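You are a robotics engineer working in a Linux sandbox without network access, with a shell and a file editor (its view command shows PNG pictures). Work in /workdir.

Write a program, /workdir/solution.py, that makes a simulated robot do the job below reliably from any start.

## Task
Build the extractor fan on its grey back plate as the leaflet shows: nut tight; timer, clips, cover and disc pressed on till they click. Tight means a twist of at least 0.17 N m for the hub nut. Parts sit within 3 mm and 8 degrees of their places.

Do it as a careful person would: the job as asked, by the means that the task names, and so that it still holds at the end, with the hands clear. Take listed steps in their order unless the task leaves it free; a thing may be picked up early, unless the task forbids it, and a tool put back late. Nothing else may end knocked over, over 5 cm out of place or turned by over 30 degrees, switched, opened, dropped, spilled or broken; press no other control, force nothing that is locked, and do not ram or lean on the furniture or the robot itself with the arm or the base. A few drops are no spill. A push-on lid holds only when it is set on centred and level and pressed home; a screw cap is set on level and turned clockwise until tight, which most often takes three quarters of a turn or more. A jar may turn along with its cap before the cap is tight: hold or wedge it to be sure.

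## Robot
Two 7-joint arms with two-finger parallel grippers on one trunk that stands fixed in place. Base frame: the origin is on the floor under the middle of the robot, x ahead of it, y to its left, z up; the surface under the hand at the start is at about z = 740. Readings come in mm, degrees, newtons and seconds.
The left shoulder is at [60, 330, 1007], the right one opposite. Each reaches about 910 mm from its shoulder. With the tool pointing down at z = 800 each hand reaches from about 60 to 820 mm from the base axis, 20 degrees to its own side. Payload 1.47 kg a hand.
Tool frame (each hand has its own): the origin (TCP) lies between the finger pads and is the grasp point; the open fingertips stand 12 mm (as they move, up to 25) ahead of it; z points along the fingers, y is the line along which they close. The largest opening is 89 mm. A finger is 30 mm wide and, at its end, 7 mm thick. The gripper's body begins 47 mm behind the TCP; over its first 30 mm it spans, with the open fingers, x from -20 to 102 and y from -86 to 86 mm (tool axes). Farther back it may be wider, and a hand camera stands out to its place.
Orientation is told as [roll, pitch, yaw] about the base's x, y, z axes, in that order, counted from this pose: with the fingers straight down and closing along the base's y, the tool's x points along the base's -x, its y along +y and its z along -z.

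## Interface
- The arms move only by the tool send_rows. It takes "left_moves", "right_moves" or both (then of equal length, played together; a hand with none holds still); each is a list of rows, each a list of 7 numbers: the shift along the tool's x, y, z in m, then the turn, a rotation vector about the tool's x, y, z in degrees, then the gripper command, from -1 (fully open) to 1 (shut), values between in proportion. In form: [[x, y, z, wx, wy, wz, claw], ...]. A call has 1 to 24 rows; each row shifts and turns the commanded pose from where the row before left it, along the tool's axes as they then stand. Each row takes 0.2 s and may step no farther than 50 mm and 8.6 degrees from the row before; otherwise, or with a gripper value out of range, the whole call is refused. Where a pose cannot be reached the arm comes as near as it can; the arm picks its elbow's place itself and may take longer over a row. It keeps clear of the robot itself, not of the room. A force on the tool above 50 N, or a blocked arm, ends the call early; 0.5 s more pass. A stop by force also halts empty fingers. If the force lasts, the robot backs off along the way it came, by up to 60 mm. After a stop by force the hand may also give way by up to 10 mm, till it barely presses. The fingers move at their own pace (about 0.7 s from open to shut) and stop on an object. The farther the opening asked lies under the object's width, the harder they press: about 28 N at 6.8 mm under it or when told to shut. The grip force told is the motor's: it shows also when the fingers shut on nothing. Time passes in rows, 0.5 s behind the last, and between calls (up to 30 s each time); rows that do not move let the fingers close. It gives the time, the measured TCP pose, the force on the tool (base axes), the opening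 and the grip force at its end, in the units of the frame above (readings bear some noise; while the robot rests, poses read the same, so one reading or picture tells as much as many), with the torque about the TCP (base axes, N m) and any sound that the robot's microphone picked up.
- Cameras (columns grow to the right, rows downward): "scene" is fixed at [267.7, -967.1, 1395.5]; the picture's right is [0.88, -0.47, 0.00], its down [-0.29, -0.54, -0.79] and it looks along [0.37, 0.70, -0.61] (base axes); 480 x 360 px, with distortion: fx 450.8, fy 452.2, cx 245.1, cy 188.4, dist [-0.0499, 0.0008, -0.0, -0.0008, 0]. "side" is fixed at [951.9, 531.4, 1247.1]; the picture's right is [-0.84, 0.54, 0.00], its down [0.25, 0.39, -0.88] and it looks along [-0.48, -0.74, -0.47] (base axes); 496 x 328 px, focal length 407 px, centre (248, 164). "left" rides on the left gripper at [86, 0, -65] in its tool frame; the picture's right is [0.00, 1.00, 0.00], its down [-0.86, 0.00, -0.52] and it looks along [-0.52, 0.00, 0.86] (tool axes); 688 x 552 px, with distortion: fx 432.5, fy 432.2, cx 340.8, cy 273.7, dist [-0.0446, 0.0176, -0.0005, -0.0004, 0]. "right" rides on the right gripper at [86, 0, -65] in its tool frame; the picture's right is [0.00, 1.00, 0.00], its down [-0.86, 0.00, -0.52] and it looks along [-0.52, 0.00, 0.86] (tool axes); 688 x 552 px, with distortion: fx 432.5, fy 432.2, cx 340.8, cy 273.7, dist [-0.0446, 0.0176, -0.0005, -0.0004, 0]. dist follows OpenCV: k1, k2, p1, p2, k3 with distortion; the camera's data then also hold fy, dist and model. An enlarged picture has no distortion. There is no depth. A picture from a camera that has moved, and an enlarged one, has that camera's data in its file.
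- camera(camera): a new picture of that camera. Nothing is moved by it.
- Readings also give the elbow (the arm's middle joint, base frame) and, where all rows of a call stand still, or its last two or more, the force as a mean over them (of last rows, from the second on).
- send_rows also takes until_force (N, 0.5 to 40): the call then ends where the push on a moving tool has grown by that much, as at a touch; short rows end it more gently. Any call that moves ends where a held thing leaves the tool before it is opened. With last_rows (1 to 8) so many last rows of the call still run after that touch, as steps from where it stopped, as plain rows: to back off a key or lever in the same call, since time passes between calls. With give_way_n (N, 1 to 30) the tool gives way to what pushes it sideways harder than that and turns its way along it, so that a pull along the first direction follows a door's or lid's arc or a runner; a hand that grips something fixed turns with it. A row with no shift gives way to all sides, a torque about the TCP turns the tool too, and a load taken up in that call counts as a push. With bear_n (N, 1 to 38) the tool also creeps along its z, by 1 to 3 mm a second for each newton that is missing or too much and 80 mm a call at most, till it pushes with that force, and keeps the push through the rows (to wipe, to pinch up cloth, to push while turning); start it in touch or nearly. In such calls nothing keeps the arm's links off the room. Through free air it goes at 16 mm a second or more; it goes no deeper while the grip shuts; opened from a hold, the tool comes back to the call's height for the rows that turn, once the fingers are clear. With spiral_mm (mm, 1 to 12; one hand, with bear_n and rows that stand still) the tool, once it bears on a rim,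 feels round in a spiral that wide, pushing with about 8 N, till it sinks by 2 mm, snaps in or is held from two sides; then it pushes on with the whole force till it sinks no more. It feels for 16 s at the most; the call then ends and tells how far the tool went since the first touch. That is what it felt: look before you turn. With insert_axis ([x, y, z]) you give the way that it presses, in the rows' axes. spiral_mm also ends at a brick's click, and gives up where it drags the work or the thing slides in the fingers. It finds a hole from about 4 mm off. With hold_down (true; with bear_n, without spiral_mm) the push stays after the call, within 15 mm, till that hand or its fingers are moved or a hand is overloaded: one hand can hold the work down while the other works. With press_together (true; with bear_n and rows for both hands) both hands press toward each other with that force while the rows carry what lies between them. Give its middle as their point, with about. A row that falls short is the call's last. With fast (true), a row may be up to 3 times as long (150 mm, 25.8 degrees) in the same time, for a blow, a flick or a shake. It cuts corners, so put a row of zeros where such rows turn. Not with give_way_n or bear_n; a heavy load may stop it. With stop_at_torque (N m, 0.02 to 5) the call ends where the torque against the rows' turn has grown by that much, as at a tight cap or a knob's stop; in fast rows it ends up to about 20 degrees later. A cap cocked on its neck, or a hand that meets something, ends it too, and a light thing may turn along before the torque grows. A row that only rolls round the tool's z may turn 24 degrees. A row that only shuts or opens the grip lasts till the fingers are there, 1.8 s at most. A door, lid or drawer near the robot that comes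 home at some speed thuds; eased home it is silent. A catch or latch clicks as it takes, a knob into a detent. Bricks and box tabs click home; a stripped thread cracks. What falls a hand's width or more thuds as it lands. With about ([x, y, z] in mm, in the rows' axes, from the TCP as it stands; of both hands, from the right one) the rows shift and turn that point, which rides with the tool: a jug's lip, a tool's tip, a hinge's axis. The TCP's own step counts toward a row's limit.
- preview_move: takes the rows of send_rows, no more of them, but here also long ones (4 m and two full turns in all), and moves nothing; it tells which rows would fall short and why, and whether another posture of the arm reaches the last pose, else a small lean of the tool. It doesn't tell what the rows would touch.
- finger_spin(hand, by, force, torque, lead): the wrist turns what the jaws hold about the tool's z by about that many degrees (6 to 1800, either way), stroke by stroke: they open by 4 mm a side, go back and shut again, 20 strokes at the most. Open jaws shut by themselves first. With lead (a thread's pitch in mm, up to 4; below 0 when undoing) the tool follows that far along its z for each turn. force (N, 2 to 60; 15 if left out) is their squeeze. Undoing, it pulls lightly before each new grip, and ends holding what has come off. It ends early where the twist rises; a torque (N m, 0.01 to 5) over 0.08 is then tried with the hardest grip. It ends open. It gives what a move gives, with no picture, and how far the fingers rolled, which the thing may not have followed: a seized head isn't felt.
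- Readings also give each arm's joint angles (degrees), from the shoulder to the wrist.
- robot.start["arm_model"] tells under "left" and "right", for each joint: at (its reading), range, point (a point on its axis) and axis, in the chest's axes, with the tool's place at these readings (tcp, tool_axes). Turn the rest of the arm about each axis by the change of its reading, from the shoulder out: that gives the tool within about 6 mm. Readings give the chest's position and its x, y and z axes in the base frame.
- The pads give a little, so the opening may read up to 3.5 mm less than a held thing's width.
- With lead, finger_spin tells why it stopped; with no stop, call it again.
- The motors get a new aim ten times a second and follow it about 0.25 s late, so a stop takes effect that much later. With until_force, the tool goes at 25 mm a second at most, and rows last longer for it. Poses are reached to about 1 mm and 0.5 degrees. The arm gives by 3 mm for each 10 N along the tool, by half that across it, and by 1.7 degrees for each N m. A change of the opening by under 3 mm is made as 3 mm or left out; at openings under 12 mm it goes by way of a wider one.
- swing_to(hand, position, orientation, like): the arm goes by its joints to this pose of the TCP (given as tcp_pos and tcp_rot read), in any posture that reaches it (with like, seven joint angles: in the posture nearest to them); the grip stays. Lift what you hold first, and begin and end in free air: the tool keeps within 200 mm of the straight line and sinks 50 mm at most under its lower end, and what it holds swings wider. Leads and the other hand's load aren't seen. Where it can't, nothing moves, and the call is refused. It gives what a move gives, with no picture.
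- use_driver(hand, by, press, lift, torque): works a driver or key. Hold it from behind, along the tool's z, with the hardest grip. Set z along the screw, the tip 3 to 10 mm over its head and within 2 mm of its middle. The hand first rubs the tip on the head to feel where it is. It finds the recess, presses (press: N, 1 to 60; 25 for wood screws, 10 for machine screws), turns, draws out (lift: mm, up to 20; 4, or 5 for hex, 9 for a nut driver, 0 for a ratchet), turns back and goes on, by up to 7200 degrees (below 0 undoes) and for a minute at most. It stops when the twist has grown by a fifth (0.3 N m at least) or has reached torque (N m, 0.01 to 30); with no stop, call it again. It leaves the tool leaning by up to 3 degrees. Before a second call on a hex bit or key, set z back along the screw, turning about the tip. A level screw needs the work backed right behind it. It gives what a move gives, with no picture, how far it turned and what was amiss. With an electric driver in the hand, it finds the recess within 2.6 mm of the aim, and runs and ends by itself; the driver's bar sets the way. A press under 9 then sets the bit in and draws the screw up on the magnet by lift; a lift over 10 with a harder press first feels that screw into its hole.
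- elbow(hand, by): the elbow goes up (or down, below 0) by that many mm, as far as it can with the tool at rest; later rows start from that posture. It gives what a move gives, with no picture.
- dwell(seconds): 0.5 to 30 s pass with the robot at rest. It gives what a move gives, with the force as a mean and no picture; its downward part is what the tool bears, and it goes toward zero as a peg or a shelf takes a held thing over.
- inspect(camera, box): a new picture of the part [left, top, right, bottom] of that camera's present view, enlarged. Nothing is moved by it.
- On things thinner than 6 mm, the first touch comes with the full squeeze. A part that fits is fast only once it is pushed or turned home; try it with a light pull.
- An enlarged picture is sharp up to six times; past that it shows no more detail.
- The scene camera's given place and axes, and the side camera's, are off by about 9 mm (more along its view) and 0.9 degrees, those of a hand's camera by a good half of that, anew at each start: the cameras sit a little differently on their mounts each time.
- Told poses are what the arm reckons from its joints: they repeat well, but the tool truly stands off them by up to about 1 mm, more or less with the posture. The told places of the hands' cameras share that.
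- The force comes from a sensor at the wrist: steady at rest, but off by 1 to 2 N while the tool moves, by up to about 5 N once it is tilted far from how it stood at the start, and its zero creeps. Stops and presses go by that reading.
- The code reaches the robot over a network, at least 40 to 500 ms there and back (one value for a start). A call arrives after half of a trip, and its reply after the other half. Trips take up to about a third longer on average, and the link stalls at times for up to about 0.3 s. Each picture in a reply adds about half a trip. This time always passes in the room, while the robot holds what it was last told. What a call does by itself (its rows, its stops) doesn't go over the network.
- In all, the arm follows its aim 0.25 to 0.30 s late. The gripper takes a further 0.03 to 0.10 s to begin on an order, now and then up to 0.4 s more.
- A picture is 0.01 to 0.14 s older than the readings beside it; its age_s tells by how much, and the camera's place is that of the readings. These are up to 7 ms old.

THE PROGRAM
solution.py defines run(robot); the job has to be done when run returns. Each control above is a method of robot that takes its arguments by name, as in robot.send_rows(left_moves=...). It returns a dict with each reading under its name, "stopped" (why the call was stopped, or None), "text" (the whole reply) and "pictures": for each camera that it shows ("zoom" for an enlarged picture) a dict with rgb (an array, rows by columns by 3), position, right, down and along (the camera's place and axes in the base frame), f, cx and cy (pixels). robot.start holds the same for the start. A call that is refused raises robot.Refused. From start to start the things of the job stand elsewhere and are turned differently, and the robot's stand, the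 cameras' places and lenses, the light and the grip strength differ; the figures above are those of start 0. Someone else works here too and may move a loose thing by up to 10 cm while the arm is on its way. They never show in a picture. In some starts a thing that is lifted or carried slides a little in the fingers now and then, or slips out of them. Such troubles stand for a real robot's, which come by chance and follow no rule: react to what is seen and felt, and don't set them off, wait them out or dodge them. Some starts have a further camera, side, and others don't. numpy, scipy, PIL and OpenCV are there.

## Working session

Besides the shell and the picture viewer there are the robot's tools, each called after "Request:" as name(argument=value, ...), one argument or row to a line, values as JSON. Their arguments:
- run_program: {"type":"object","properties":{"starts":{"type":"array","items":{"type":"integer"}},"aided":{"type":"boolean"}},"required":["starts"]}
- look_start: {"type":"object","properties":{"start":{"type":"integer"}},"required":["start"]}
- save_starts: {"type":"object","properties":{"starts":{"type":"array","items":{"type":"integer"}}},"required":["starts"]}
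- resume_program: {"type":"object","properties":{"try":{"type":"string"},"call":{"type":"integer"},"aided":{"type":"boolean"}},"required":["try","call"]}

Start 0 reads:
time: 0.0
left_tcp_pos: [449.0, 112.0, 1030.9]
left_tcp_rot: [0.0, 0.0, 0.1]
left_force: [0.0, 0.0, 0.0]
left_wrist_torque: [0.0, 0.0, 0.0]
left_finger_gap: 88.8
left_grip_force: 0.1
left_joint angles: [32.0, -6.4, -2.6, 113.4, -0.3, 73.0, -150.4]
left_elbow: [78.2, 321.8, 1304.0]
right_tcp_pos: [525.5, -295.9, 1028.5]
right_tcp_rot: [-0.1, -0.1, 0.2]
right_force: [0.0, 0.0, 0.0]
right_wrist_torque: [0.0, 0.0, 0.0]
right_finger_gap: 88.8
right_grip_force: 0.1
right_joint angles: [-74.3, 47.0, 106.3, 106.1, -44.8, 90.4, -141.7]
right_elbow: [164.0, -513.0, 1216.9]
chest position: [-0.1, 0.0, 1007.2]
chest axes: [[1.0, 0.0004, 0.0], [-0.0004, 1.0, 0.0], [0.0, 0.0, 1.0]]
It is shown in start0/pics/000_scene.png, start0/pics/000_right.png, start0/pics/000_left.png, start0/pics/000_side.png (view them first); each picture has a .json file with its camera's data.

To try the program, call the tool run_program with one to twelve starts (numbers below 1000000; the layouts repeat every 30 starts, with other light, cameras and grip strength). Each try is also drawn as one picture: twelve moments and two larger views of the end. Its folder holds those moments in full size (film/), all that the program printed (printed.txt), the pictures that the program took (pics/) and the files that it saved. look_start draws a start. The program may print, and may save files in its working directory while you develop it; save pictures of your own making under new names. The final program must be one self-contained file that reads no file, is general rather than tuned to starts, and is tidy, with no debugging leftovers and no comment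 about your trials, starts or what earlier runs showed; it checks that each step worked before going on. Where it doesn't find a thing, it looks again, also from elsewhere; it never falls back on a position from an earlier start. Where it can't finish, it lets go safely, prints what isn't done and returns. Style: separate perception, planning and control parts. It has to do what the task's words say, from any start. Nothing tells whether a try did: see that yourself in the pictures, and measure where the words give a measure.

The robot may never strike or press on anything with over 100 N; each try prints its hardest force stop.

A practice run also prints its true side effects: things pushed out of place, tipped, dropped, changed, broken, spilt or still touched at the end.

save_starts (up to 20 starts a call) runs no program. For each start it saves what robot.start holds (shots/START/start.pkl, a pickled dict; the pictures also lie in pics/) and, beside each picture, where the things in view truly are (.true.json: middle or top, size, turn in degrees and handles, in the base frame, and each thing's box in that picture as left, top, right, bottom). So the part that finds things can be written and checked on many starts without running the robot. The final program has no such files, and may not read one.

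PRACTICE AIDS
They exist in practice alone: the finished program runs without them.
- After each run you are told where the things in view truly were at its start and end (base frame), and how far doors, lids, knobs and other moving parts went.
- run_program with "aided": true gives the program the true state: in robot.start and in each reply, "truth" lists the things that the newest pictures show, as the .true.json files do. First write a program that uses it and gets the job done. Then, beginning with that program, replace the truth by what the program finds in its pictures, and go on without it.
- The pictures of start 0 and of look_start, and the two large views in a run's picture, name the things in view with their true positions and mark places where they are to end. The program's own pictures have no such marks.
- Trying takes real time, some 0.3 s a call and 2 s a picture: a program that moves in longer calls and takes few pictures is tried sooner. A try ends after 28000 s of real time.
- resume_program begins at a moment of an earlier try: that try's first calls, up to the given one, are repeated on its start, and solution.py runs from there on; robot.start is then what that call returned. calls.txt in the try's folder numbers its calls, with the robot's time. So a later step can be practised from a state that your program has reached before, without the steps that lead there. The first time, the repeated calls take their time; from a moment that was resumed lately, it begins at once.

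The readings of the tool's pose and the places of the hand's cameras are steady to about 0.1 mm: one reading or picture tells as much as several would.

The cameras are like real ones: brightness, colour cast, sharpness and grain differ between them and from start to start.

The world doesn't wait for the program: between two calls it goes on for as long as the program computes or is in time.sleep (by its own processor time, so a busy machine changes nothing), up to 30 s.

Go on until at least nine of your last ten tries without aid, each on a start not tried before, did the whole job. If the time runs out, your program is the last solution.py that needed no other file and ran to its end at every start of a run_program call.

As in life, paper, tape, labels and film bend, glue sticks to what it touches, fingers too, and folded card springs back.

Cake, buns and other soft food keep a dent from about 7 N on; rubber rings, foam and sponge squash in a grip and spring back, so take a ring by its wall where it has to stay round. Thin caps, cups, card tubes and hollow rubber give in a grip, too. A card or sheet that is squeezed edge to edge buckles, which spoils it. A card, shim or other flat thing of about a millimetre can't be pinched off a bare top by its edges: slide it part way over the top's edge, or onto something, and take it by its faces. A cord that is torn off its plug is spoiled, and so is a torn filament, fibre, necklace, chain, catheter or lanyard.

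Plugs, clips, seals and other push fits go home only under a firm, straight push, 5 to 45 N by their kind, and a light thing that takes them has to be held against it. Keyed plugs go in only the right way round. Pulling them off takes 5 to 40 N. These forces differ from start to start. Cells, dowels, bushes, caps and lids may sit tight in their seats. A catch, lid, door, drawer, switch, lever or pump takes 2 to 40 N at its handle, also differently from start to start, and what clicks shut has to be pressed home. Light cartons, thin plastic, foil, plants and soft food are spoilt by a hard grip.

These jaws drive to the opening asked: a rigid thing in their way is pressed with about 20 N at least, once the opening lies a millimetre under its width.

```bash
cd /workdir; ls -laR . | head -50; for f in start0/pics/*.json; do echo $f; cat $f; echo; done; nproc; free -g; python3 -V
```

```text
.:
total 16
drwxr-xr-x  4 agent agent 4096 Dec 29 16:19 .
drwxr-xr-x 22 root  root  4096 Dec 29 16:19 ..
drwxr-xr-x  2 agent agent 4096 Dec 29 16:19 pics
drwxr-xr-x  3 agent agent 4096 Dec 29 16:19 start0

./pics:
total 8
drwxr-xr-x 2 agent agent 4096 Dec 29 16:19 .
drwxr-xr-x 4 agent agent 4096 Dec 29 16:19 ..

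./start0:
total 12
drwxr-xr-x 3 agent agent 4096 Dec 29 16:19 .
drwxr-xr-x 4 agent agent 4096 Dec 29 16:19 ..
drwxr-xr-x 2 agent agent 4096 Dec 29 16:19 pics

./start0/pics:
total 1508
drwxr-xr-x 2 agent agent   4096 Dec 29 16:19 .
drwxr-xr-x 3 agent agent   4096 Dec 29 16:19 ..
-rw-r--r-- 1 agent agent    274 Jan  1  1970 000_left.json
-rw-r--r-- 1 agent agent 503853 Jan  1  1970 000_left.png
-rw-r--r-- 1 agent agent    275 Jan  1  1970 000_right.json
-rw-r--r-- 1 agent agent 432354 Jan  1  1970 000_right.png
-rw-r--r-- 1 agent agent    274 Jan  1  1970 000_scene.json
-rw-r--r-- 1 agent agent 296965 Jan  1  1970 000_scene.png
-rw-r--r-- 1 agent agent    196 Jan  1  1970 000_side.json
-rw-r--r-- 1 agent agent 276755 Jan  1  1970 000_side.png
start0/pics/000_left.json
{"position": [362.2, 112.2, 1096.6], "right": [-0.0012, 1.0, -0.0001], "down": [0.8566, 0.0011, 0.5161], "along": [0.5161, 0.0005, -0.8566], "f": 432.5, "cx": 340.8, "cy": 273.7, "fy": 432.2, "dist": [-0.0446, 0.0176, -0.0005, -0.0004, 0], "model": "radial", "age_s": 0.038}
start0/pics/000_right.json
{"position": [439.1, -296.7, 1092.6], "right": [-0.004, 1.0, -0.0026], "down": [0.8552, 0.0048, 0.5184], "along": [0.5184, -0.0002, -0.8552], "f": 432.5, "cx": 340.8, "cy": 273.7, "fy": 432.2, "dist": [-0.0446, 0.0176, -0.0005, -0.0004, 0], "model": "radial", "age_s": 0.044}
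start0/pics/000_scene.json
{"position": [267.7, -967.1, 1395.5], "right": [0.8836, -0.4683, 0.0], "down": [-0.2853, -0.5382, -0.7931], "along": [0.3714, 0.7008, -0.6091], "f": 450.8, "cx": 245.1, "cy": 188.4, "fy": 452.2, "dist": [-0.0499, 0.0008, -0.0, -0.0008, 0], "model": "radial", "age_s": 0.032}
start0/pics/000_side.json
{"position": [951.9, 531.4, 1247.1], "right": [-0.8421, 0.5393, 0.0], "down": [0.2522, 0.3938, -0.8839], "along": [-0.4767, -0.7444, -0.4676], "f": 406.7, "cx": 248.0, "cy": 164.0, "age_s": 0.042}
2
               total        used        free      shared  buff/cache   available
Mem:               3           0           3           0           0           3
Swap:              0           0           0
Python 3.13.15
```

View /workdir/start0/pics/000_scene.png

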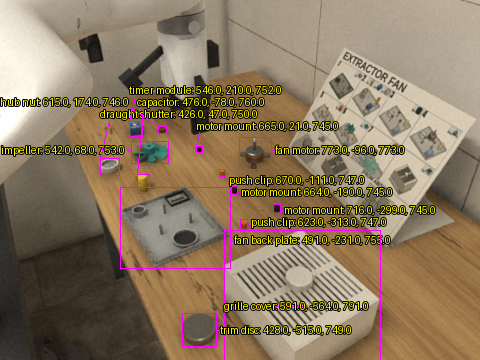

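View /workdir/start0/pics/000_right.png

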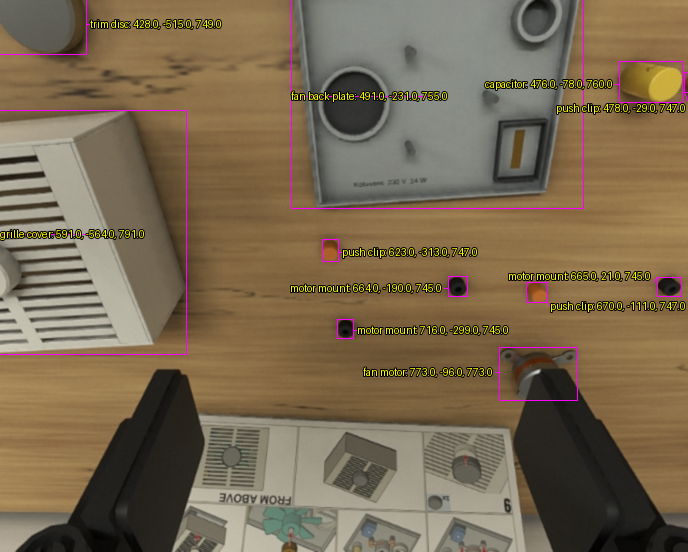

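View /workdir/start0/pics/000_left.png

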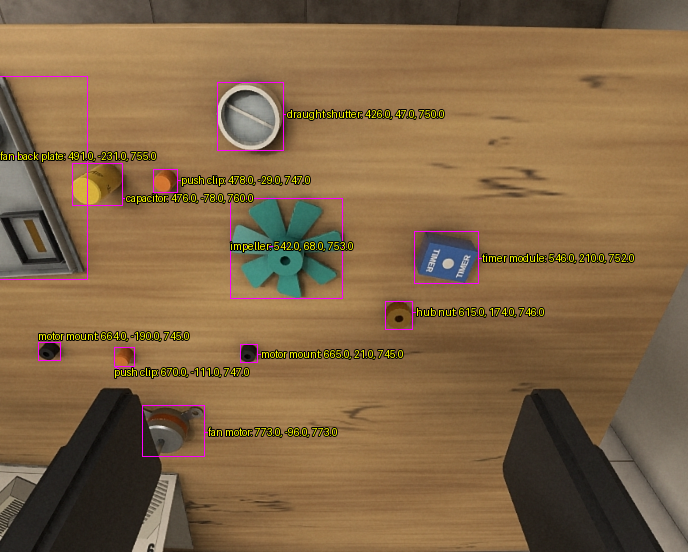

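View /workdir/start0/pics/000_side.png

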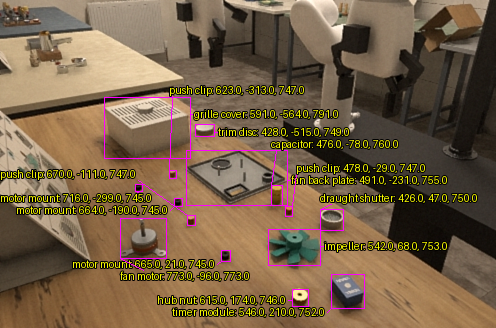

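Request:
save_starts(
  starts=[0,1,2,3,4,5,6,7,8,9,10,11,12,13,14,15,16,17,18,19],
)

```text
shots/0: start.pkl, pics/000_scene.true.json, pics/000_right.true.json, pics/000_left.true.json, pics/000_side.true.json
shots/1: start.pkl, pics/000_scene.true.json, pics/000_right.true.json, pics/000_left.true.json, pics/000_side.true.json
shots/2: start.pkl, pics/000_scene.true.json, pics/000_right.true.json, pics/000_left.true.json, pics/000_side.true.json
shots/3: start.pkl, pics/000_scene.true.json, pics/000_right.true.json, pics/000_left.true.json, pics/000_side.true.json
shots/4: start.pkl, pics/000_scene.true.json, pics/000_right.true.json, pics/000_left.true.json, pics/000_side.true.json
shots/5: start.pkl, pics/000_scene.true.json, pics/000_right.true.json, pics/000_left.true.json, pics/000_side.true.json
shots/6: start.pkl, pics/000_scene.true.json, pics/000_right.true.json, pics/000_left.true.json, pics/000_side.true.json
shots/7: start.pkl, pics/000_scene.true.json, pics/000_right.true.json, pics/000_left.true.json, pics/000_side.true.json
shots/8: start.pkl, pics/000_scene.true.json, pics/000_right.true.json, pics/000_left.true.json, pics/000_side.true.json
shots/9: start.pkl, pics/000_scene.true.json, pics/000_right.true.json, pics/000_left.true.json, pics/000_side.true.json
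shots/10: start.pkl, pics/000_scene.true.json, pics/000_right.true.json, pics/000_left.true.json, pics/000_side.true.json
shots/11: start.pkl, pics/000_scene.true.json, pics/000_right.true.json, pics/000_left.true.json, pics/000_side.true.json
shots/12: start.pkl, pics/000_scene.true.json, pics/000_right.true.json, pics/000_left.true.json, pics/000_side.true.json
shots/13: start.pkl, pics/000_scene.true.json, pics/000_right.true.json, pics/000_left.true.json, pics/000_side.true.json
shots/14: start.pkl, pics/000_scene.true.json, pics/000_right.true.json, pics/000_left.true.json, pics/000_side.true.json
shots/15: start.pkl, pics/000_scene.true.json, pics/000_right.true.json, pics/000_left.true.json, pics/000_side.true.json
shots/16: start.pkl, pics/000_scene.true.json, pics/000_right.true.json, pics/000_left.true.json, pics/000_side.true.json
shots/17: start.pkl, pics/000_scene.true.json, pics/000_right.true.json, pics/000_left.true.json, pics/000_side.true.json
shots/18: start.pkl, pics/000_scene.true.json, pics/000_right.true.json, pics/000_left.true.json, pics/000_side.true.json
shots/19: start.pkl, pics/000_scene.true.json, pics/000_right.true.json, pics/000_left.true.json, pics/000_side.true.json
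```

```bash
cd /workdir; ls -R shots | head -40; python3 -c "
import pickle
d=pickle.load(open('shots/0/start.pkl','rb'))
for k,v in d.items():
    if k!='pictures': print(k, ':', v)
print({k:{a:(b if a!='rgb' else b.shape) for a,b in v.items()} for k,v in d['pictures'].items()})
"; cat shots/0/pics/*scene*.true.json; pip list 2>/dev/null
```

```text
shots:
0
1
10
11
12
13
14
15
16
17
18
19
2
3
4
5
6
7
8
9

shots/0:
pics
start.pkl

shots/0/pics:
000_left.json
000_left.png
000_left.true.json
000_right.json
000_right.png
000_right.true.json
000_scene.json
000_scene.png
000_scene.true.json
000_side.json
000_side.png
000_side.true.json

stopped : None
text : time: 0.0
left_tcp_pos: [449.0, 112.0, 1030.9]
left_tcp_rot: [0.0, 0.0, 0.1]
left_force: [0.0, 0.0, 0.0]
left_wrist_torque: [0.0, 0.0, 0.0]
left_finger_gap: 88.8
left_grip_force: 0.1
left_joint angles: [32.0, -6.4, -2.6, 113.4, -0.3, 73.0, -150.4]
left_elbow: [78.2, 321.8, 1304.0]
right_tcp_pos: [525.5, -295.9, 1028.5]
right_tcp_rot: [-0.1, -0.1, 0.2]
right_force: [0.0, 0.0, 0.0]
right_wrist_torque: [0.0, 0.0, 0.0]
right_finger_gap: 88.8
right_grip_force: 0.1
right_joint angles: [-74.3, 47.0, 106.3, 106.1, -44.8, 90.4, -141.7]
right_elbow: [164.0, -513.0, 1216.9]
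chest position: [-0.1, 0.0, 1007.2]
chest axes: [[1.0, 0.0004, 0.0], [-0.0004, 1.0, 0.0], [0.0, 0.0, 1.0]]
time : 0.0
left_tcp_pos : [449.0, 112.0, 1030.9]
left_tcp_rot : [0.0, 0.0, 0.1]
left_force : [0.0, 0.0, 0.0]
left_wrist_torque : [0.0, 0.0, 0.0]
left_finger_gap : 88.8
left_grip_force : 0.1
left_joint angles : [32.0, -6.4, -2.6, 113.4, -0.3, 73.0, -150.4]
left_elbow : [78.2, 321.8, 1304.0]
right_tcp_pos : [525.5, -295.9, 1028.5]
right_tcp_rot : [-0.1, -0.1, 0.2]
right_force : [0.0, 0.0, 0.0]
right_wrist_torque : [0.0, 0.0, 0.0]
right_finger_gap : 88.8
right_grip_force : 0.1
right_joint angles : [-74.3, 47.0, 106.3, 106.1, -44.8, 90.4, -141.7]
right_elbow : [164.0, -513.0, 1216.9]
chest position : [-0.1, 0.0, 1007.2]
chest axes : [[1.0, 0.0004, 0.0], [-0.0004, 1.0, 0.0], [0.0, 0.0, 1.0]]
arm_model : {'left': {'at': [32.03, -6.35, -2.59, 113.41, -0.32, 72.95, -150.39], 'range': [[-175.0, 175.0], [-116.0, 118.0], [-175.0, 175.0], [-3.0, 181.0], [-175.0, 175.0], [-95.0, 178.0], [-175.0, 175.0]], 'point': [[60.0, 330.0, 0.0], [60.0, 330.0, 0.0], [32.5, 347.2, 291.2], [78.0, 321.6, 297.0], [382.8, 149.2, 270.6], [382.8, 149.2, 270.6], [448.9, 111.8, 173.6]], 'axis': [[0.0, 0.0, -1.0], [0.5304, 0.8478, 0.0], [0.0938, -0.0587, -0.9939], [0.4918, 0.8707, -0.005], [-0.8317, 0.4714, 0.2934], [0.4932, 0.8699, 0.0003], [0.0001, -0.0004, 1.0]], 'slides': [False, False, False, False, False, False, False], 'tcp': [448.9, 111.9, 23.8], 'tool_axes': [[-1.0, -0.0011, 0.0001], [-0.0011, 1.0, 0.0004], [-0.0001, 0.0004, -1.0]]}, 'right': {'at': [-74.29, 47.04, 106.32, 106.14, -44.81, 90.43, -141.71], 'range': [[-175.0, 175.0], [-116.0, 118.0], [-175.0, 175.0], [-3.0, 181.0], [-175.0, 175.0], [-95.0, 178.0], [-175.0, 175.0]], 'point': [[60.0, -330.0, 0.0], [60.0, -330.0, 0.0], [118.1, -536.4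, 199.7], [163.8, -513.1, 210.5], [465.4, -342.8, 268.4], [465.4, -342.8, 268.4], [525.1, -295.7, 171.4]], 'axis': [[0.0, 0.0, 1.0], [0.9626, 0.2708, 0.0], [0.1982, -0.7045, 0.6815], [-0.4475, 0.5535, 0.7024], [0.7826, 0.6225, 0.008], [-0.6225, 0.7826, -0.0034], [0.0025, -0.0023, -1.0]], 'slides': [False, False, False, False, False, False, False], 'tcp': [525.5, -296.0, 21.6], 'tool_axes': [[-1.0, -0.0037, -0.0025], [-0.0037, 1.0, -0.0023], [0.0025, -0.0023, -1.0]]}}
{'scene': {'position': array([ 267.7, -967.1, 1395.5]), 'right': array([ 0.8836, -0.4683,  0.    ]), 'down': array([-0.2853, -0.5382, -0.7931]), 'along': array([ 0.3714,  0.7008, -0.6091]), 'f': 450.8, 'cx': 245.1, 'cy': 188.4, 'fy': 452.2, 'dist': array([-0.0499,  0.0008, -0.    , -0.0008,  0.    ]), 'model': 'radial', 'age_s': 0.032, 'rgb': (360, 480, 3)}, 'right': {'position': array([ 439.1, -296.7, 1092.6]), 'right': array([-0.004 ,  1.    , -0.0026]), 'down': array([0.8552, 0.0048, 0.5184]), 'along': array([ 5.184e-01, -2.000e-04, -8.552e-01]), 'f': 432.5, 'cx': 340.8, 'cy': 273.7, 'fy': 432.2, 'dist': array([-0.0446,  0.0176, -0.0005, -0.0004,  0.    ]), 'model': 'radial', 'age_s': 0.044, 'rgb': (552, 688, 3)}, 'left': {'position': array([ 362.2,  112.2, 1096.6]), 'right': array([-1.2e-03,  1.0e+00, -1.0e-04]), 'down': array([0.8566, 0.0011, 0.5161]), 'along': array([ 5.161e-01,  5.000e-04, -8.566e-01]), 'f': 432.5, 'cx': 340.8, 'cy': 273.7, 'fy': 432.2, 'dist': array([-0.0446,  0.0176, -0.0005, -0.0004,  0.    ]), 'model': 'radial', 'age_s': 0.038, 'rgb': (552, 688, 3)}, 'side': {'position': array([ 951.9,  531.4, 1247.1]), 'right': array([-0.8421,  0.5393,  0.    ]), 'down': array([ 0.2522,  0.3938, -0.8839]), 'along': array([-0.4767, -0.7444, -0.4676]), 'f': 406.7, 'cx': 248.0, 'cy': 164.0, 'age_s':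 0.042, 'rgb': (328, 496, 3)}}
{"time_s": 0.0, "things": [{"name": "fan back plate", "centre": [491.0, -231.0, 755.0], "size": [200.0, 170.0, 30.0], "yaw": 94.0, "tilt": 0, "foot_top_z": [740.0, 770.0], "box": [120, 187, 230, 268]}, {"name": "motor mount", "centre": [716.0, -299.0, 745.0], "size": [16.0, 16.0, 11.0], "yaw": -142.0, "tilt": 0, "foot_top_z": [740.0, 751.0], "box": [273, 204, 280, 213]}, {"name": "motor mount", "centre": [664.0, -190.0, 745.0], "size": [16.0, 16.0, 11.0], "yaw": 135.0, "tilt": 0, "foot_top_z": [740.0, 751.0], "box": [231, 186, 237, 194]}, {"name": "motor mount", "centre": [665.0, 21.0, 745.0], "size": [16.0, 16.0, 11.0], "yaw": 61.0, "tilt": 0, "foot_top_z": [740.0, 751.0], "box": [196, 146, 202, 152]}, {"name": "fan motor", "centre": [773.0, -96.0, 773.0], "size": [77.0, 86.0, 66.0], "yaw": -123.0, "tilt": 0, "foot_top_z": [740.0, 806.0], "box": [239, 137, 271, 169]}, {"name": "impeller", "centre": [542.0, 68.0, 753.0], "size": [98.0, 99.0, 27.0], "yaw": -51.0, "tilt": 0, "foot_top_z": [740.0, 767.0], "box": [131, 141, 168, 163]}, {"name": "draught shutter", "centre": [426.0, 47.0, 750.0], "size": [46.0, 46.0, 20.0], "yaw": 63.0, "tilt": 0, "foot_top_z": [740.0, 760.0], "box": [100, 158, 119, 175]}, {"name": "capacitor", "centre": [476.0, -78.0, 760.0], "size": [22.0, 21.0, 40.0], "yaw": -160.0, "tilt": 0, "foot_top_z": [740.0, 780.0], "box": [137, 174, 149, 193]}, {"name": "push clip", "centre": [670.0, -111.0, 747.0], "size": [15.0, 15.0, 14.0], "yaw": 72.0, "tilt": 0, "foot_top_z": [740.0, 754.0], "box": [219, 169, 225, 176]}, {"name": "push clip", "centre": [478.0, -29.0, 747.0], "size": [15.0, 15.0, 14.0], "yaw": -42.0, "tilt": 0, "foot_top_z": [740.0, 754.0]}, {"name": "push clip", "centre": [623.0, -313.0, 747.0], "size": [15.0, 15.0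, 14.0], "yaw": -12.0, "tilt": 0, "foot_top_z": [740.0, 754.0], "box": [240, 219, 247, 229]}, {"name": "hub nut", "centre": [615.0, 174.0, 746.0], "size": [25.0, 24.0, 12.0], "yaw": 121.0, "tilt": 0, "foot_top_z": [740.0, 752.0], "box": [158, 126, 166, 133]}, {"name": "timer module", "centre": [546.0, 210.0, 752.0], "size": [32.0, 44.0, 24.0], "yaw": -12.0, "tilt": 0, "foot_top_z": [740.0, 764.0], "box": [129, 121, 142, 136]}, {"name": "grille cover", "centre": [591.0, -564.0, 791.0], "size": [200.0, 170.0, 102.0], "yaw": -86.0, "tilt": 0, "foot_top_z": [740.0, 842.0], "box": [224, 230, 380, 380]}, {"name": "trim disc", "centre": [428.0, -515.0, 749.0], "size": [56.0, 56.0, 18.0], "yaw": -66.0, "tilt": 0, "foot_top_z": [740.0, 758.0], "box": [182, 313, 216, 346]}]}
```

Request:
save_starts(
  starts=[20,21,22,23,24,25,26,27,28,29],
)

```text
shots/20: start.pkl, pics/000_scene.true.json, pics/000_right.true.json, pics/000_left.true.json, pics/000_side.true.json
shots/21: start.pkl, pics/000_scene.true.json, pics/000_right.true.json, pics/000_left.true.json, pics/000_side.true.json
shots/22: start.pkl, pics/000_scene.true.json, pics/000_right.true.json, pics/000_left.true.json, pics/000_side.true.json
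shots/23: start.pkl, pics/000_scene.true.json, pics/000_right.true.json, pics/000_left.true.json, pics/000_side.true.json
shots/24: start.pkl, pics/000_scene.true.json, pics/000_right.true.json, pics/000_left.true.json, pics/000_side.true.json
shots/25: start.pkl, pics/000_scene.true.json, pics/000_right.true.json, pics/000_left.true.json, pics/000_side.true.json
shots/26: start.pkl, pics/000_scene.true.json, pics/000_right.true.json, pics/000_left.true.json, pics/000_side.true.json
shots/27: start.pkl, pics/000_scene.true.json, pics/000_right.true.json, pics/000_left.true.json, pics/000_side.true.json
shots/28: start.pkl, pics/000_scene.true.json, pics/000_right.true.json, pics/000_left.true.json, pics/000_side.true.json
shots/29: start.pkl, pics/000_scene.true.json, pics/000_right.true.json, pics/000_left.true.json, pics/000_side.true.json
```

```bash
cd /workdir; python3 -c "import scipy, cv2, numpy, PIL; print(scipy.__version__, cv2.__version__, numpy.__version__, PIL.__version__)"; python3 -c "import matplotlib; print(matplotlib.__version__)"; python3 -c "import sklearn"; python3 -c "import torch"; which gcc g++
cat > /workdir/solution.py <<'E'
import numpy as np
def run(robot):
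    for box in ([290,40,480,240],[330,40,440,140],[380,90,480,200],[300,90,400,190],[350,140,450,240]):
        robot.inspect(camera="scene", box=box)
E
python3 - <<'E'
from PIL import Image
W=Image.new('RGB',(480*4,360*4))
for i in range(16):
    W.paste(Image.open(f'/workdir/shots/{i}/pics/000_scene.png'),((i%4)*480,(i//4)*360))
W.save('/workdir/pics/m.png')
E
```

```text
1.16.1 4.12.0 2.3.5 12.3.0Traceback (most recent call last):
  File "<string>", line 1, in <module>
    import matplotlib; print(matplotlib.__version__)
    ^^^^^^^^^^^^^^^^^
ModuleNotFoundError: No module named 'matplotlib'
Traceback (most recent call last):
  File "<string>", line 1, in <module>
    import sklearn
ModuleNotFoundError: No module named 'sklearn'
Traceback (most recent call last):
  File "<string>", line 1, in <module>
    import torch
ModuleNotFoundError: No module named 'torch'
which: no gcc in (/usr/local/sbin:/usr/local/bin:/usr/sbin:/usr/bin:/sbin:/bin)
which: no g++ in (/usr/local/sbin:/usr/local/bin:/usr/sbin:/usr/bin:/sbin:/bin)
```

View /workdir/pics/m.png

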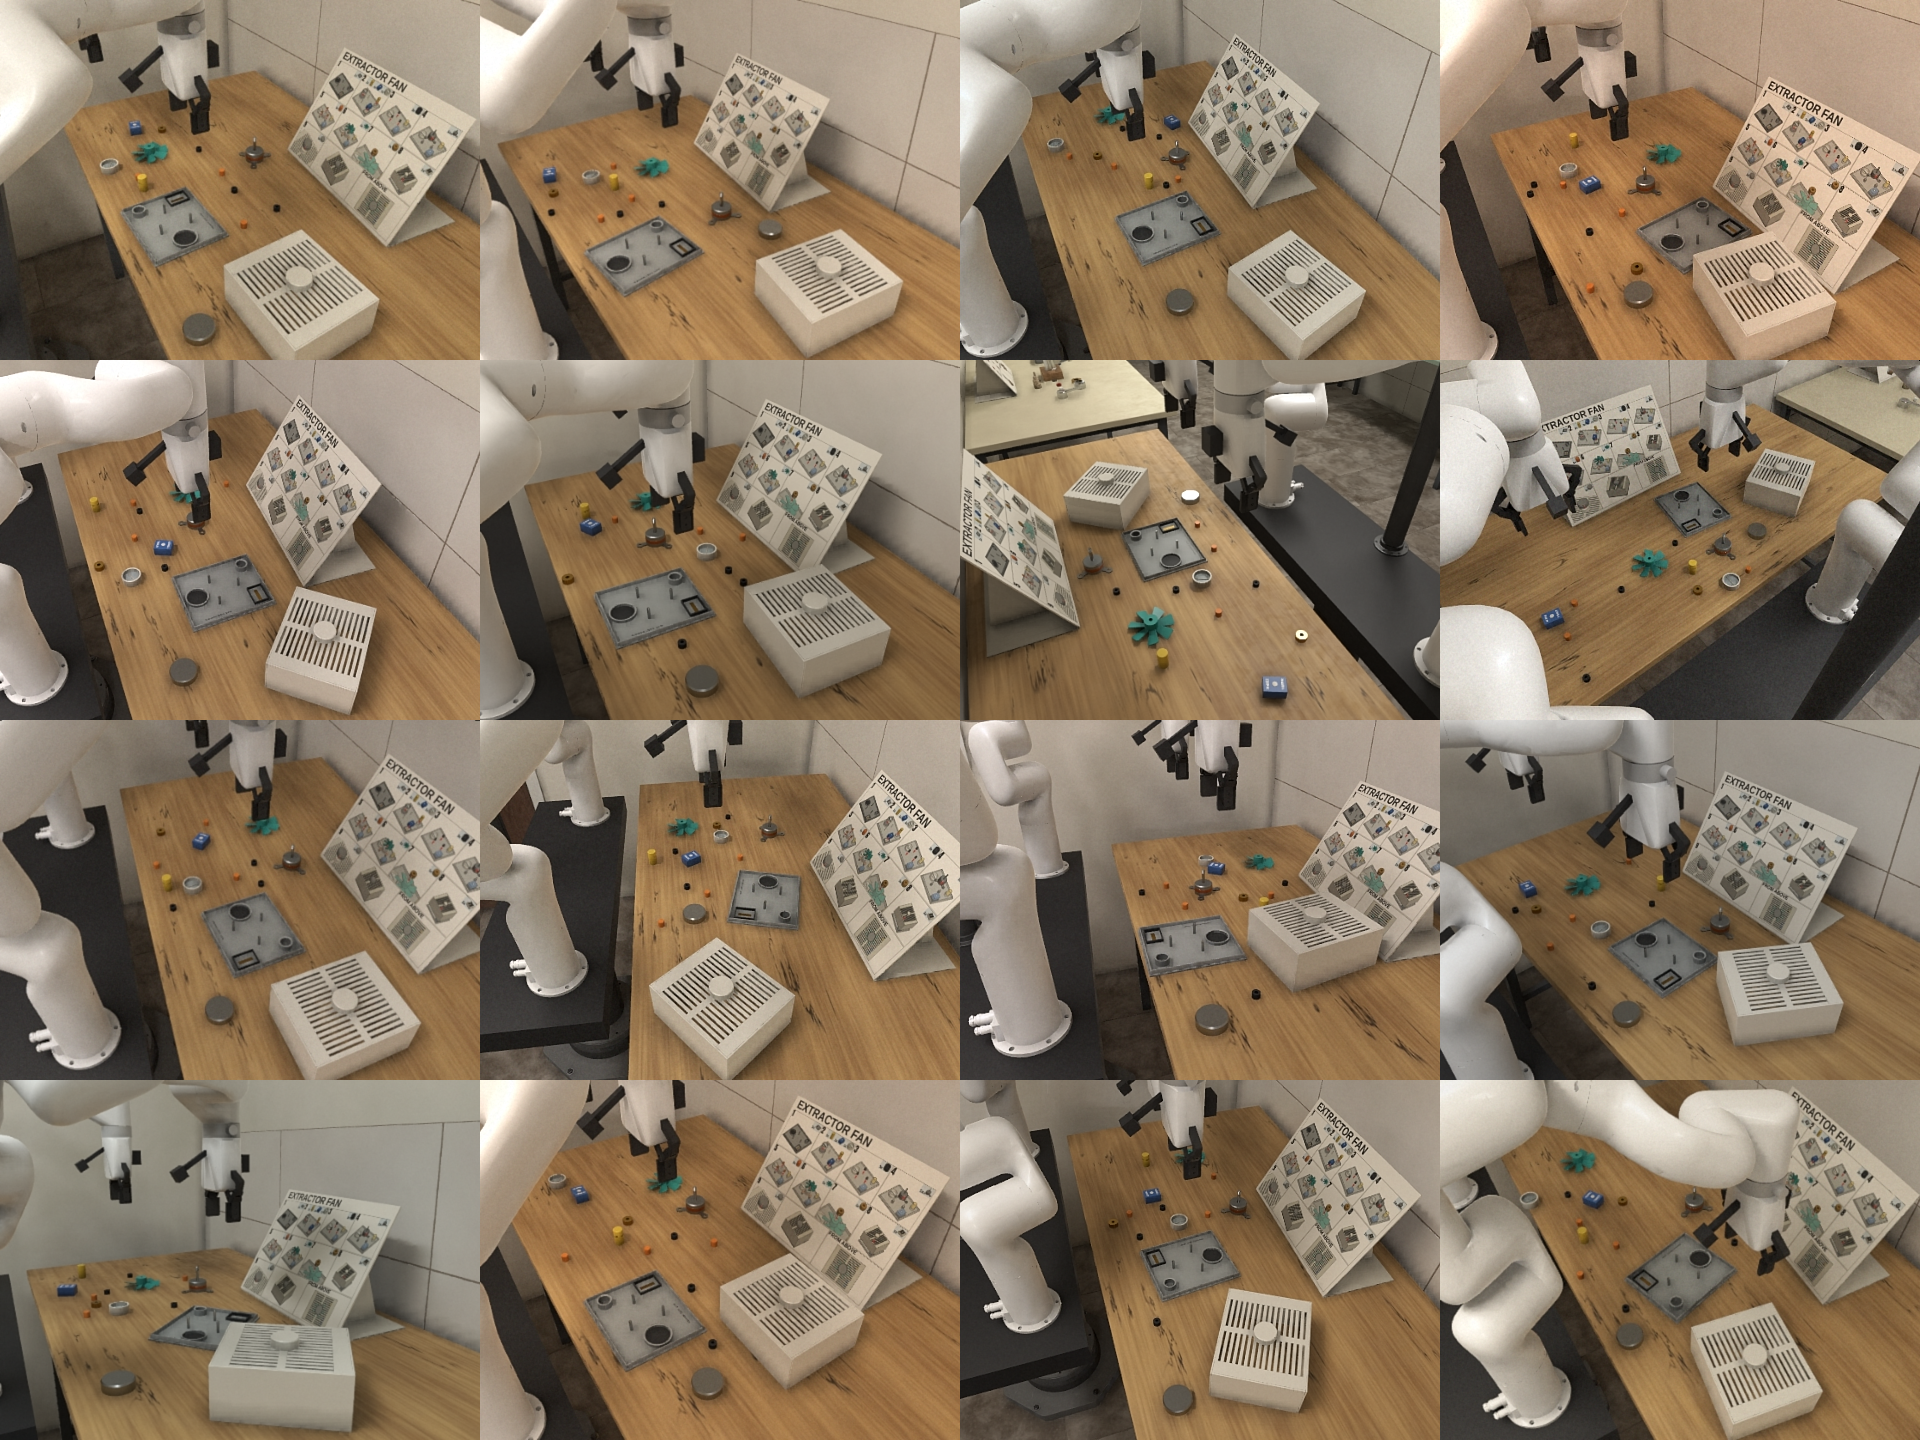

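```bash
cd /workdir; cat > tr.py <<'E'
import json,glob,pickle,numpy as np
def truth(i):
    T=[]
    for f in sorted(glob.glob(f'/workdir/shots/{i}/pics/*.true.json')):
        for t in json.load(open(f))['things']:
            if not any(u['name']==t['name'] and u['centre']==t['centre'] for u in T): T.append(t)
    return T
if __name__=='__main__':
    A={}
    for i in range(30):
        d=pickle.load(open(f'shots/{i}/start.pkl','rb'))
        T=truth(i)
        print(i,len(T),d['left_tcp_pos'],d['right_tcp_pos'],d['right_tcp_rot'],d['chest position'],list(d['pictures']), [ (t['centre'],t['yaw']) for t in T if t['name'] in('fan back plate','grille cover')])
        for t in T: A.setdefault(t['name'],[]).append(t['centre']+t['size']+[t['tilt']]+t['foot_top_z'])
    for k,v in A.items():
        v=np.array(v); print(k,len(v),v.min(0),v.max(0))
    print(set(k for i in range(30) for t in truth(i) for k in t))
E
python3 tr.py
cat > /workdir/solution.py <<'E'
import numpy as np
def run(robot):
    r=robot.swing_to(hand="right",position=[560,-300,1000],orientation=[0,-15,0])
    print(r['text'])
    r=robot.camera(camera="right")
    print(r['text'])
    for box in ([0,0,688,552],[100,100,400,340],[300,100,600,340]):
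        r=robot.inspect(camera="right", box=box)
        print(r['text'],{k:(v if k!='rgb' else v.shape) for k,v in r['pictures']['zoom'].items()})
E
```

```text
0 15 [449.0, 112.0, 1030.9] [525.5, -295.9, 1028.5] [-0.1, -0.1, 0.2] [-0.1, 0.0, 1007.2] ['scene', 'right', 'left', 'side'] [([491.0, -231.0, 755.0], 94.0), ([591.0, -564.0, 791.0], -86.0)]
1 16 [460.9, 263.7, 1025.3] [426.1, -181.2, 1047.2] [0.0, -0.1, 0.0] [-0.0, 0.0, 1006.9] ['scene', 'right', 'left', 'side'] [([358.0, -197.0, 755.0], 6.0), ([568.0, -525.0, 791.0], 173.0)]
2 16 [436.4, 153.1, 1002.8] [396.4, -238.9, 1071.5] [0.0, 0.0, 0.0] [0.1, 0.1, 1007.1] ['scene', 'right', 'left', 'side'] [([467.0, -213.0, 755.0], 4.0), ([609.0, -530.0, 791.0], 102.0)]
3 16 [376.7, 106.6, 1080.9] [413.8, -207.0, 1029.7] [0.0, 0.0, 0.0] [0.1, -0.1, 1007.0] ['scene', 'right', 'left', 'side'] [([567.0, -260.0, 755.0], 10.0), ([553.0, -507.0, 791.0], -97.0)]
4 16 [448.0, 116.0, 1030.4] [430.5, -303.1, 1053.8] [0.0, 0.0, 0.0] [0.1, -0.0, 1007.0] ['scene', 'right', 'left', 'side'] [([489.0, -272.0, 755.0], -1.0), ([602.0, -524.0, 791.0], 45.0)]
5 16 [504.3, 3.3, 977.9] [391.9, -327.9, 990.0] [0.0, -0.1, 0.0] [-0.0, 0.1, 1006.9] ['scene', 'right', 'left', 'side'] [([367.0, -250.0, 755.0], -1.0), ([584.0, -479.0, 791.0], -93.0)]
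6 15 [390.9, 26.6, 1061.9] [375.0, -271.1, 1083.2] [-0.1, -0.1, 0.0] [-0.0, -0.1, 1007.1] ['scene', 'right', 'left', 'side'] [([451.0, -246.0, 755.0], -89.0), ([523.0, -494.0, 791.0], 50.0)]
7 15 [428.7, 174.4, 1064.1] [399.7, -232.4, 1034.3] [-0.1, 0.0, 0.0] [-0.1, -0.0, 1006.8] ['scene', 'right', 'left', 'side'] [([557.0, -284.0, 755.0], 172.0), ([444.0, -557.0, 791.0], -65.0)]
8 16 [418.1, 198.8, 1042.7] [443.0, -134.0, 1053.7] [0.0, 0.0, 0.0] [-0.1, 0.1, 1006.8] ['scene', 'right', 'left', 'side'] [([430.0, -176.0, 755.0], -83.0), ([508.0, -452.0, 791.0], -175.0)]
9 15 [454.5, 89.7, 1020.5] [405.2, -224.0, 1084.4] [0.1, 0.0, 0.1] [-0.0, 0.1, 1007.1] ['scene', 'right', 'left', 'side'] [([546.0, -156.0, 755.0], -107.0), ([390.0, -484.0, 791.0], -53.0)]
10 15 [433.6, 161.4, 1036.9] [423.4, -187.2, 1055.8] [0.0, -0.1, 0.0] [0.1, 0.1, 1006.9] ['scene', 'right', 'left', 'side'] [([368.0, -175.0, 755.0], 179.0), ([596.0, -282.0, 791.0], 7.0)]
11 15 [386.1, 65.3, 1070.4] [405.8, -347.4, 1071.8] [0.0, 0.0, 0.0] [-0.0, 0.1, 1007.2] ['scene', 'right', 'left', 'side'] [([495.0, -254.0, 755.0], -90.0), ([566.0, -519.0, 791.0], 147.0)]
12 16 [445.4, 125.8, 992.9] [567.9, -233.3, 986.1] [0.0, 0.0, 0.1] [0.1, -0.0, 1007.0] ['scene', 'right', 'left', 'side'] [([526.0, -236.0, 755.0], 41.0), ([518.0, -553.0, 791.0], -37.0)]
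13 15 [425.0, 183.4, 1036.0] [414.5, -206.4, 1052.4] [0.0, 0.0, 0.0] [-0.1, -0.1, 1007.2] ['scene', 'right', 'left', 'side'] [([351.0, -233.0, 755.0], 91.0), ([564.0, -412.0, 791.0], 92.0)]
14 16 [462.9, -12.2, 980.0] [417.5, -332.7, 1060.9] [0.0, 0.0, 0.1] [0.0, 0.0, 1007.0] ['scene', 'right', 'left', 'side'] [([432.0, -306.0, 755.0], -175.0), ([489.0, -601.0, 791.0], -121.0)]
15 16 [380.6, 88.7, 1083.3] [476.9, -390.0, 982.9] [0.0, 0.1, 0.0] [0.1, -0.0, 1006.9] ['scene', 'right', 'left', 'side'] [([444.0, -217.0, 755.0], -164.0), ([427.0, -506.0, 791.0], 79.0)]
16 15 [429.0, 173.1, 1064.2] [397.2, -237.7, 1057.1] [0.0, 0.0, 0.0] [-0.1, 0.1, 1007.1] ['scene', 'right', 'left', 'side'] [([445.0, -183.0, 755.0], -81.0), ([499.0, -449.0, 791.0], -66.0)]
17 16 [438.2, 150.0, 1049.2] [433.7, -160.6, 1030.2] [0.1, 0.0, 0.1] [0.0, 0.1, 1006.9] ['scene', 'right', 'left', 'side'] [([403.0, -164.0, 755.0], 93.0), ([553.0, -430.0, 791.0], -7.0)]
18 15 [421.2, 192.0, 1062.8] [404.0, -226.2, 1069.4] [-0.1, 0.0, 0.0] [-0.0, 0.3, 1007.1] ['scene', 'right', 'left', 'side'] [([577.0, -185.0, 755.0], 153.0), ([593.0, -514.0, 791.0], 155.0)]
19 15 [453.2, 195.8, 974.4] [408.9, -216.2, 1083.9] [0.0, 0.0, 0.1] [-0.1, 0.1, 1006.9] ['scene', 'right', 'left', 'side'] [([382.0, -211.0, 755.0], -151.0), ([497.0, -510.0, 791.0], -166.0)]
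20 15 [389.6, 249.9, 1084.2] [458.7, -59.5, 999.0] [0.0, -0.1, 0.0] [-0.0, 0.0, 1007.0] ['scene', 'right', 'left', 'side'] [([526.0, -165.0, 755.0], -13.0), ([397.0, -393.0, 791.0], -2.0)]
21 16 [435.7, 155.8, 1063.5] [563.6, -329.3, 1001.4] [0.0, 0.0, -0.1] [0.1, -0.1, 1006.9] ['scene', 'right', 'left', 'side'] [([614.0, -234.0, 755.0], 130.0), ([601.0, -526.0, 791.0], -168.0)]
22 16 [427.7, 176.4, 1044.1] [471.4, -250.5, 1018.9] [0.0, 0.0, 0.0] [0.2, -0.0, 1007.0] ['scene', 'right', 'left', 'side'] [([442.0, -161.0, 755.0], 92.0), ([628.0, -385.0, 791.0], -88.0)]
23 15 [386.9, 62.7, 1076.2] [474.1, -340.1, 1020.4] [0.0, 0.0, 0.1] [0.1, -0.0, 1007.0] ['scene', 'right', 'left', 'side'] [([463.0, -269.0, 755.0], 99.0), ([644.0, -542.0, 791.0], -11.0)]
24 15 [458.4, 62.8, 1011.1] [381.4, -373.5, 1066.9] [0.0, 0.0, 0.0] [0.1, 0.1, 1007.0] ['scene', 'right', 'left', 'side'] [([370.0, -275.0, 755.0], 107.0), ([548.0, -534.0, 791.0], -86.0)]
25 16 [462.3, 14.8, 991.3] [418.7, -381.5, 1025.9] [0.0, 0.0, 0.0] [0.1, -0.0, 1007.0] ['scene', 'right', 'left', 'side'] [([524.0, -317.0, 755.0], 35.0), ([531.0, -656.0, 791.0], -148.0)]
26 16 [458.1, 63.7, 996.3] [442.7, -463.5, 985.2] [0.0, 0.0, 0.1] [0.1, -0.1, 1007.0] ['scene', 'right', 'left', 'side'] [([454.0, -172.0, 755.0], -91.0), ([553.0, -616.0, 791.0], -41.0)]
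27 15 [444.4, 131.2, 1002.8] [512.1, -230.0, 983.4] [0.0, 0.0, 0.2] [-0.1, -0.1, 1006.9] ['scene', 'right', 'left', 'side'] [([634.0, -164.0, 755.0], -91.0), ([685.0, -460.0, 791.0], -164.0)]
28 15 [455.5, -80.7, 1049.0] [331.1, -390.8, 989.0] [0.1, 0.0, 0.0] [0.1, -0.1, 1006.8] ['scene', 'right', 'left', 'side'] [([468.0, -346.0, 755.0], -68.0), ([543.0, -627.0, 791.0], 45.0)]
29 15 [459.9, 51.4, 1013.4] [454.3, -341.2, 1046.4] [0.3, 0.0, 0.0] [0.0, 0.0, 1007.1] ['scene', 'right', 'left', 'side'] [([603.0, -313.0, 755.0], -165.0), ([607.0, -610.0, 791.0], 24.0)]
fan back plate 30 [ 351. -346.  755.  200.  170.   30.    0.  740.  770.] [ 634. -156.  755.  200.  170.   30.    0.  740.  770.]
motor mount 89 [ 239. -450.  745.   16.   16.   11.    0.  740.  751.] [752. 320. 745.  16.  16.  11.   0. 740. 751.]
fan motor 30 [ 357. -269.  773.   77.   86.   66.    0.  740.  806.] [773. 142. 773.  77.  86.  66.   0. 740. 806.]
impeller 30 [355. -53. 753.  98.  99.  27.   0. 740. 767.] [720. 329. 753.  98.  99.  27.   0. 740. 767.]
draught shutter 30 [ 226. -283.  750.   46.   46.   20.    0.  740.  760.] [749. 322. 750.  46.  46.  20.   0. 740. 760.]
capacitor 30 [ 263. -123.  760.   22.   21.   40.    0.  740.  780.] [683. 315. 760.  22.  21.  40.   0. 740. 780.]
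push clip 90 [ 235. -313.  747.   15.   15.   14.    0.  740.  754.] [815. 401. 747.  15.  15.  14.   0. 740. 754.]
hub nut 30 [ 233. -303.  746.   25.   24.   12.    0.  740.  752.] [628. 289. 746.  25.  24.  12.   0. 740. 752.]
timer module 30 [ 252. -103.  752.   32.   44.   24.    0.  740.  764.] [645. 348. 752.  32.  44.  24.   0. 740. 764.]
grille cover 30 [ 390. -656.  791.  200.  170.  102.    0.  740.  842.] [ 685. -282.  791.  200.  170.  102.    0.  740.  842.]
trim disc 30 [ 269. -636.  749.   56.   56.   18.    0.  740.  758.] [ 779. -115.  749.   56.   56.   18.    0.  740.  758.]
leaflet 15 [ 777. -343.  873.  420.  193.  265.    0.  740. 1005.] [ 861.  -39.  873.  420.  193.  265.    0.  740. 1005.]
{'name', 'box', 'centre', 'tilt', 'foot_top_z', 'yaw', 'size'}
```

Request:
run_program(
  starts=[0],
  aided=true,
)

```text
start 0: the program ran to its end; ended at 3 s after 5 calls; force stops 0; side effects: none; picture: runs/003_start0/film.png
truly, at the start (base frame, mm): fan back plate middle [491.0, -231.0, 755.0], turned 94.0 degrees; motor mount middle [716.0, -299.0, 745.0], turned -142.0 degrees; motor mount middle [664.0, -190.0, 745.0], turned 135.0 degrees; motor mount middle [665.0, 21.0, 745.0], turned 61.0 degrees; fan motor middle [773.0, -96.0, 773.0], turned -123.0 degrees; impeller middle [542.0, 68.0, 753.0], turned -51.0 degrees; draught shutter middle [426.0, 47.0, 750.0], turned 63.0 degrees; capacitor middle [476.0, -78.0, 760.0], turned -160.0 degrees; push clip middle [670.0, -111.0, 747.0], turned 72.0 degrees; push clip middle [478.0, -29.0, 747.0], turned -42.0 degrees; push clip middle [623.0, -313.0, 747.0], turned -12.0 degrees; hub nut middle [615.0, 174.0, 746.0], turned 121.0 degrees; timer module middle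 [546.0, 210.0, 752.0], turned -12.0 degrees; grille cover middle [591.0, -564.0, 791.0], turned -86.0 degrees; trim disc middle [428.0, -515.0, 749.0], turned -66.0 degrees
truly, at the end (base frame, mm): fan back plate middle [491.0, -231.0, 755.0], turned 94.0 degrees; motor mount middle [716.0, -299.0, 745.0], turned -142.0 degrees; motor mount middle [664.0, -190.0, 745.0], turned 135.0 degrees; motor mount middle [665.0, 21.0, 745.0], turned 61.0 degrees; fan motor middle [773.0, -96.0, 773.0], turned -123.0 degrees; impeller middle [542.0, 68.0, 753.0], turned -51.0 degrees; draught shutter middle [426.0, 47.0, 750.0], turned 63.0 degrees; capacitor middle [476.0, -78.0, 760.0], turned -160.0 degrees; push clip middle [670.0, -111.0, 747.0], turned 72.0 degrees; push clip middle [478.0, -29.0, 747.0], turned -42.0 degrees; push clip middle [623.0, -313.0, 747.0], turned -12.0 degrees; hub nut middle [615.0, 174.0, 746.0], turned 121.0 degrees; timer module middle [546.0, 210.0, 752.0], turned -12.0 degrees; grille cover middle [591.0, -564.0, 791.0], turned -86.0 degrees; trim disc middle [428.0, -515.0, 749.0], turned -66.0 degrees; leaflet middle [958.0, -312.0, 873.0], turned -94.0 degrees
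time: 1.3
left_tcp_pos: [448.9, 112.1, 1030.9]
left_tcp_rot: [0.0, 0.0, 0.1]
left_force: [0.2, 0.0, 0.1]
left_wrist_torque: [0.01, 0.03, 0.01]
left_finger_gap: 88.8
left_grip_force: 0.1
left_joint angles: [32.0, -6.4, -2.6, 113.4, -0.3, 73.0, -150.4]
left_elbow: [78.2, 321.8, 1304.0]
right_tcp_pos: [559.9, -299.4, 1000.4]
right_tcp_rot: [-0.1, -14.9, 0.0]
right_force: [0.1, 0.7, 0.4]
right_wrist_torque: [-0.08, 0.02, -0.02]
right_finger_gap: 88.8
right_grip_force: 0.0
right_joint angles: [-80.8, 50.2, 107.1, 117.8, -57.8, 73.3, -137.0]
right_elbow: [143.9, -534.9, 1206.1]
chest position: [-0.1, 0.1, 1007.2]
chest axes: [[1.0, -0.0001, 0.0], [0.0001, 1.0, -0.0001], [0.0, 0.0001, 1.0]]
taken
0.96 times; it has an f, cx and cy of its own {'position': array([ 459.9, -300.6, 1039.4]), 'right': array([4.e-04, 1.e+00, 6.e-04]), 'down': array([ 6.928e-01, -7.000e-04,  7.211e-01]), 'along': array([ 7.211e-01,  2.000e-04, -6.928e-01]), 'f': 416.7, 'cx': 340.3, 'cy': 271.1, 'age_s': 0.041, 'rgb': (548, 688, 3)}
2.25 times; it has an f, cx and cy of its own {'position': array([ 459.9, -300.7, 1039.4]), 'right': array([7.e-04, 1.e+00, 5.e-04]), 'down': array([ 6.928e-01, -7.000e-04,  7.211e-01]), 'along': array([ 7.211e-01, -1.000e-04, -6.928e-01]), 'f': 971.1, 'cx': 551.7, 'cy': 396.6, 'age_s': 0.035, 'rgb': (548, 688, 3)}
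2.24 times; it has an f, cx and cy of its own {'position': array([ 459.9, -300.7, 1039.4]), 'right': array([6.e-04, 1.e+00, 4.e-04]), 'down': array([ 6.929e-01, -6.000e-04,  7.210e-01]), 'along': array([ 7.210e-01, -1.000e-04, -6.929e-01]), 'f': 968.7, 'cx': 93.8, 'cy': 396.6, 'age_s': 0.052, 'rgb': (548, 688, 3)}
```

```bash
cd /workdir; ls -R runs/003_start0; cat runs/003_start0/calls.txt
```

```text
runs/003_start0:
calls.txt
film
film.png
pics
printed.txt
solution.py

runs/003_start0/film:
00_0s.png
01_0s.png
02_0s.png
03_0s.png
04_0s.png
05_0s.png
06_3s.png
07_3s.png
08_3s.png
09_3s.png
10_3s.png
11_3s.png

runs/003_start0/pics:
000_left.json
000_left.png
000_right.json
000_right.png
000_scene.json
000_scene.png
000_side.json
000_side.png
002_right.json
002_right.png
003_zoom.json
003_zoom.png
004_zoom.json
004_zoom.png
005_zoom.json
005_zoom.png
1 1.3 s swing_to
2 1.5 s camera
3 1.9 s inspect
4 2.2 s inspect
5 2.6 s inspect
```

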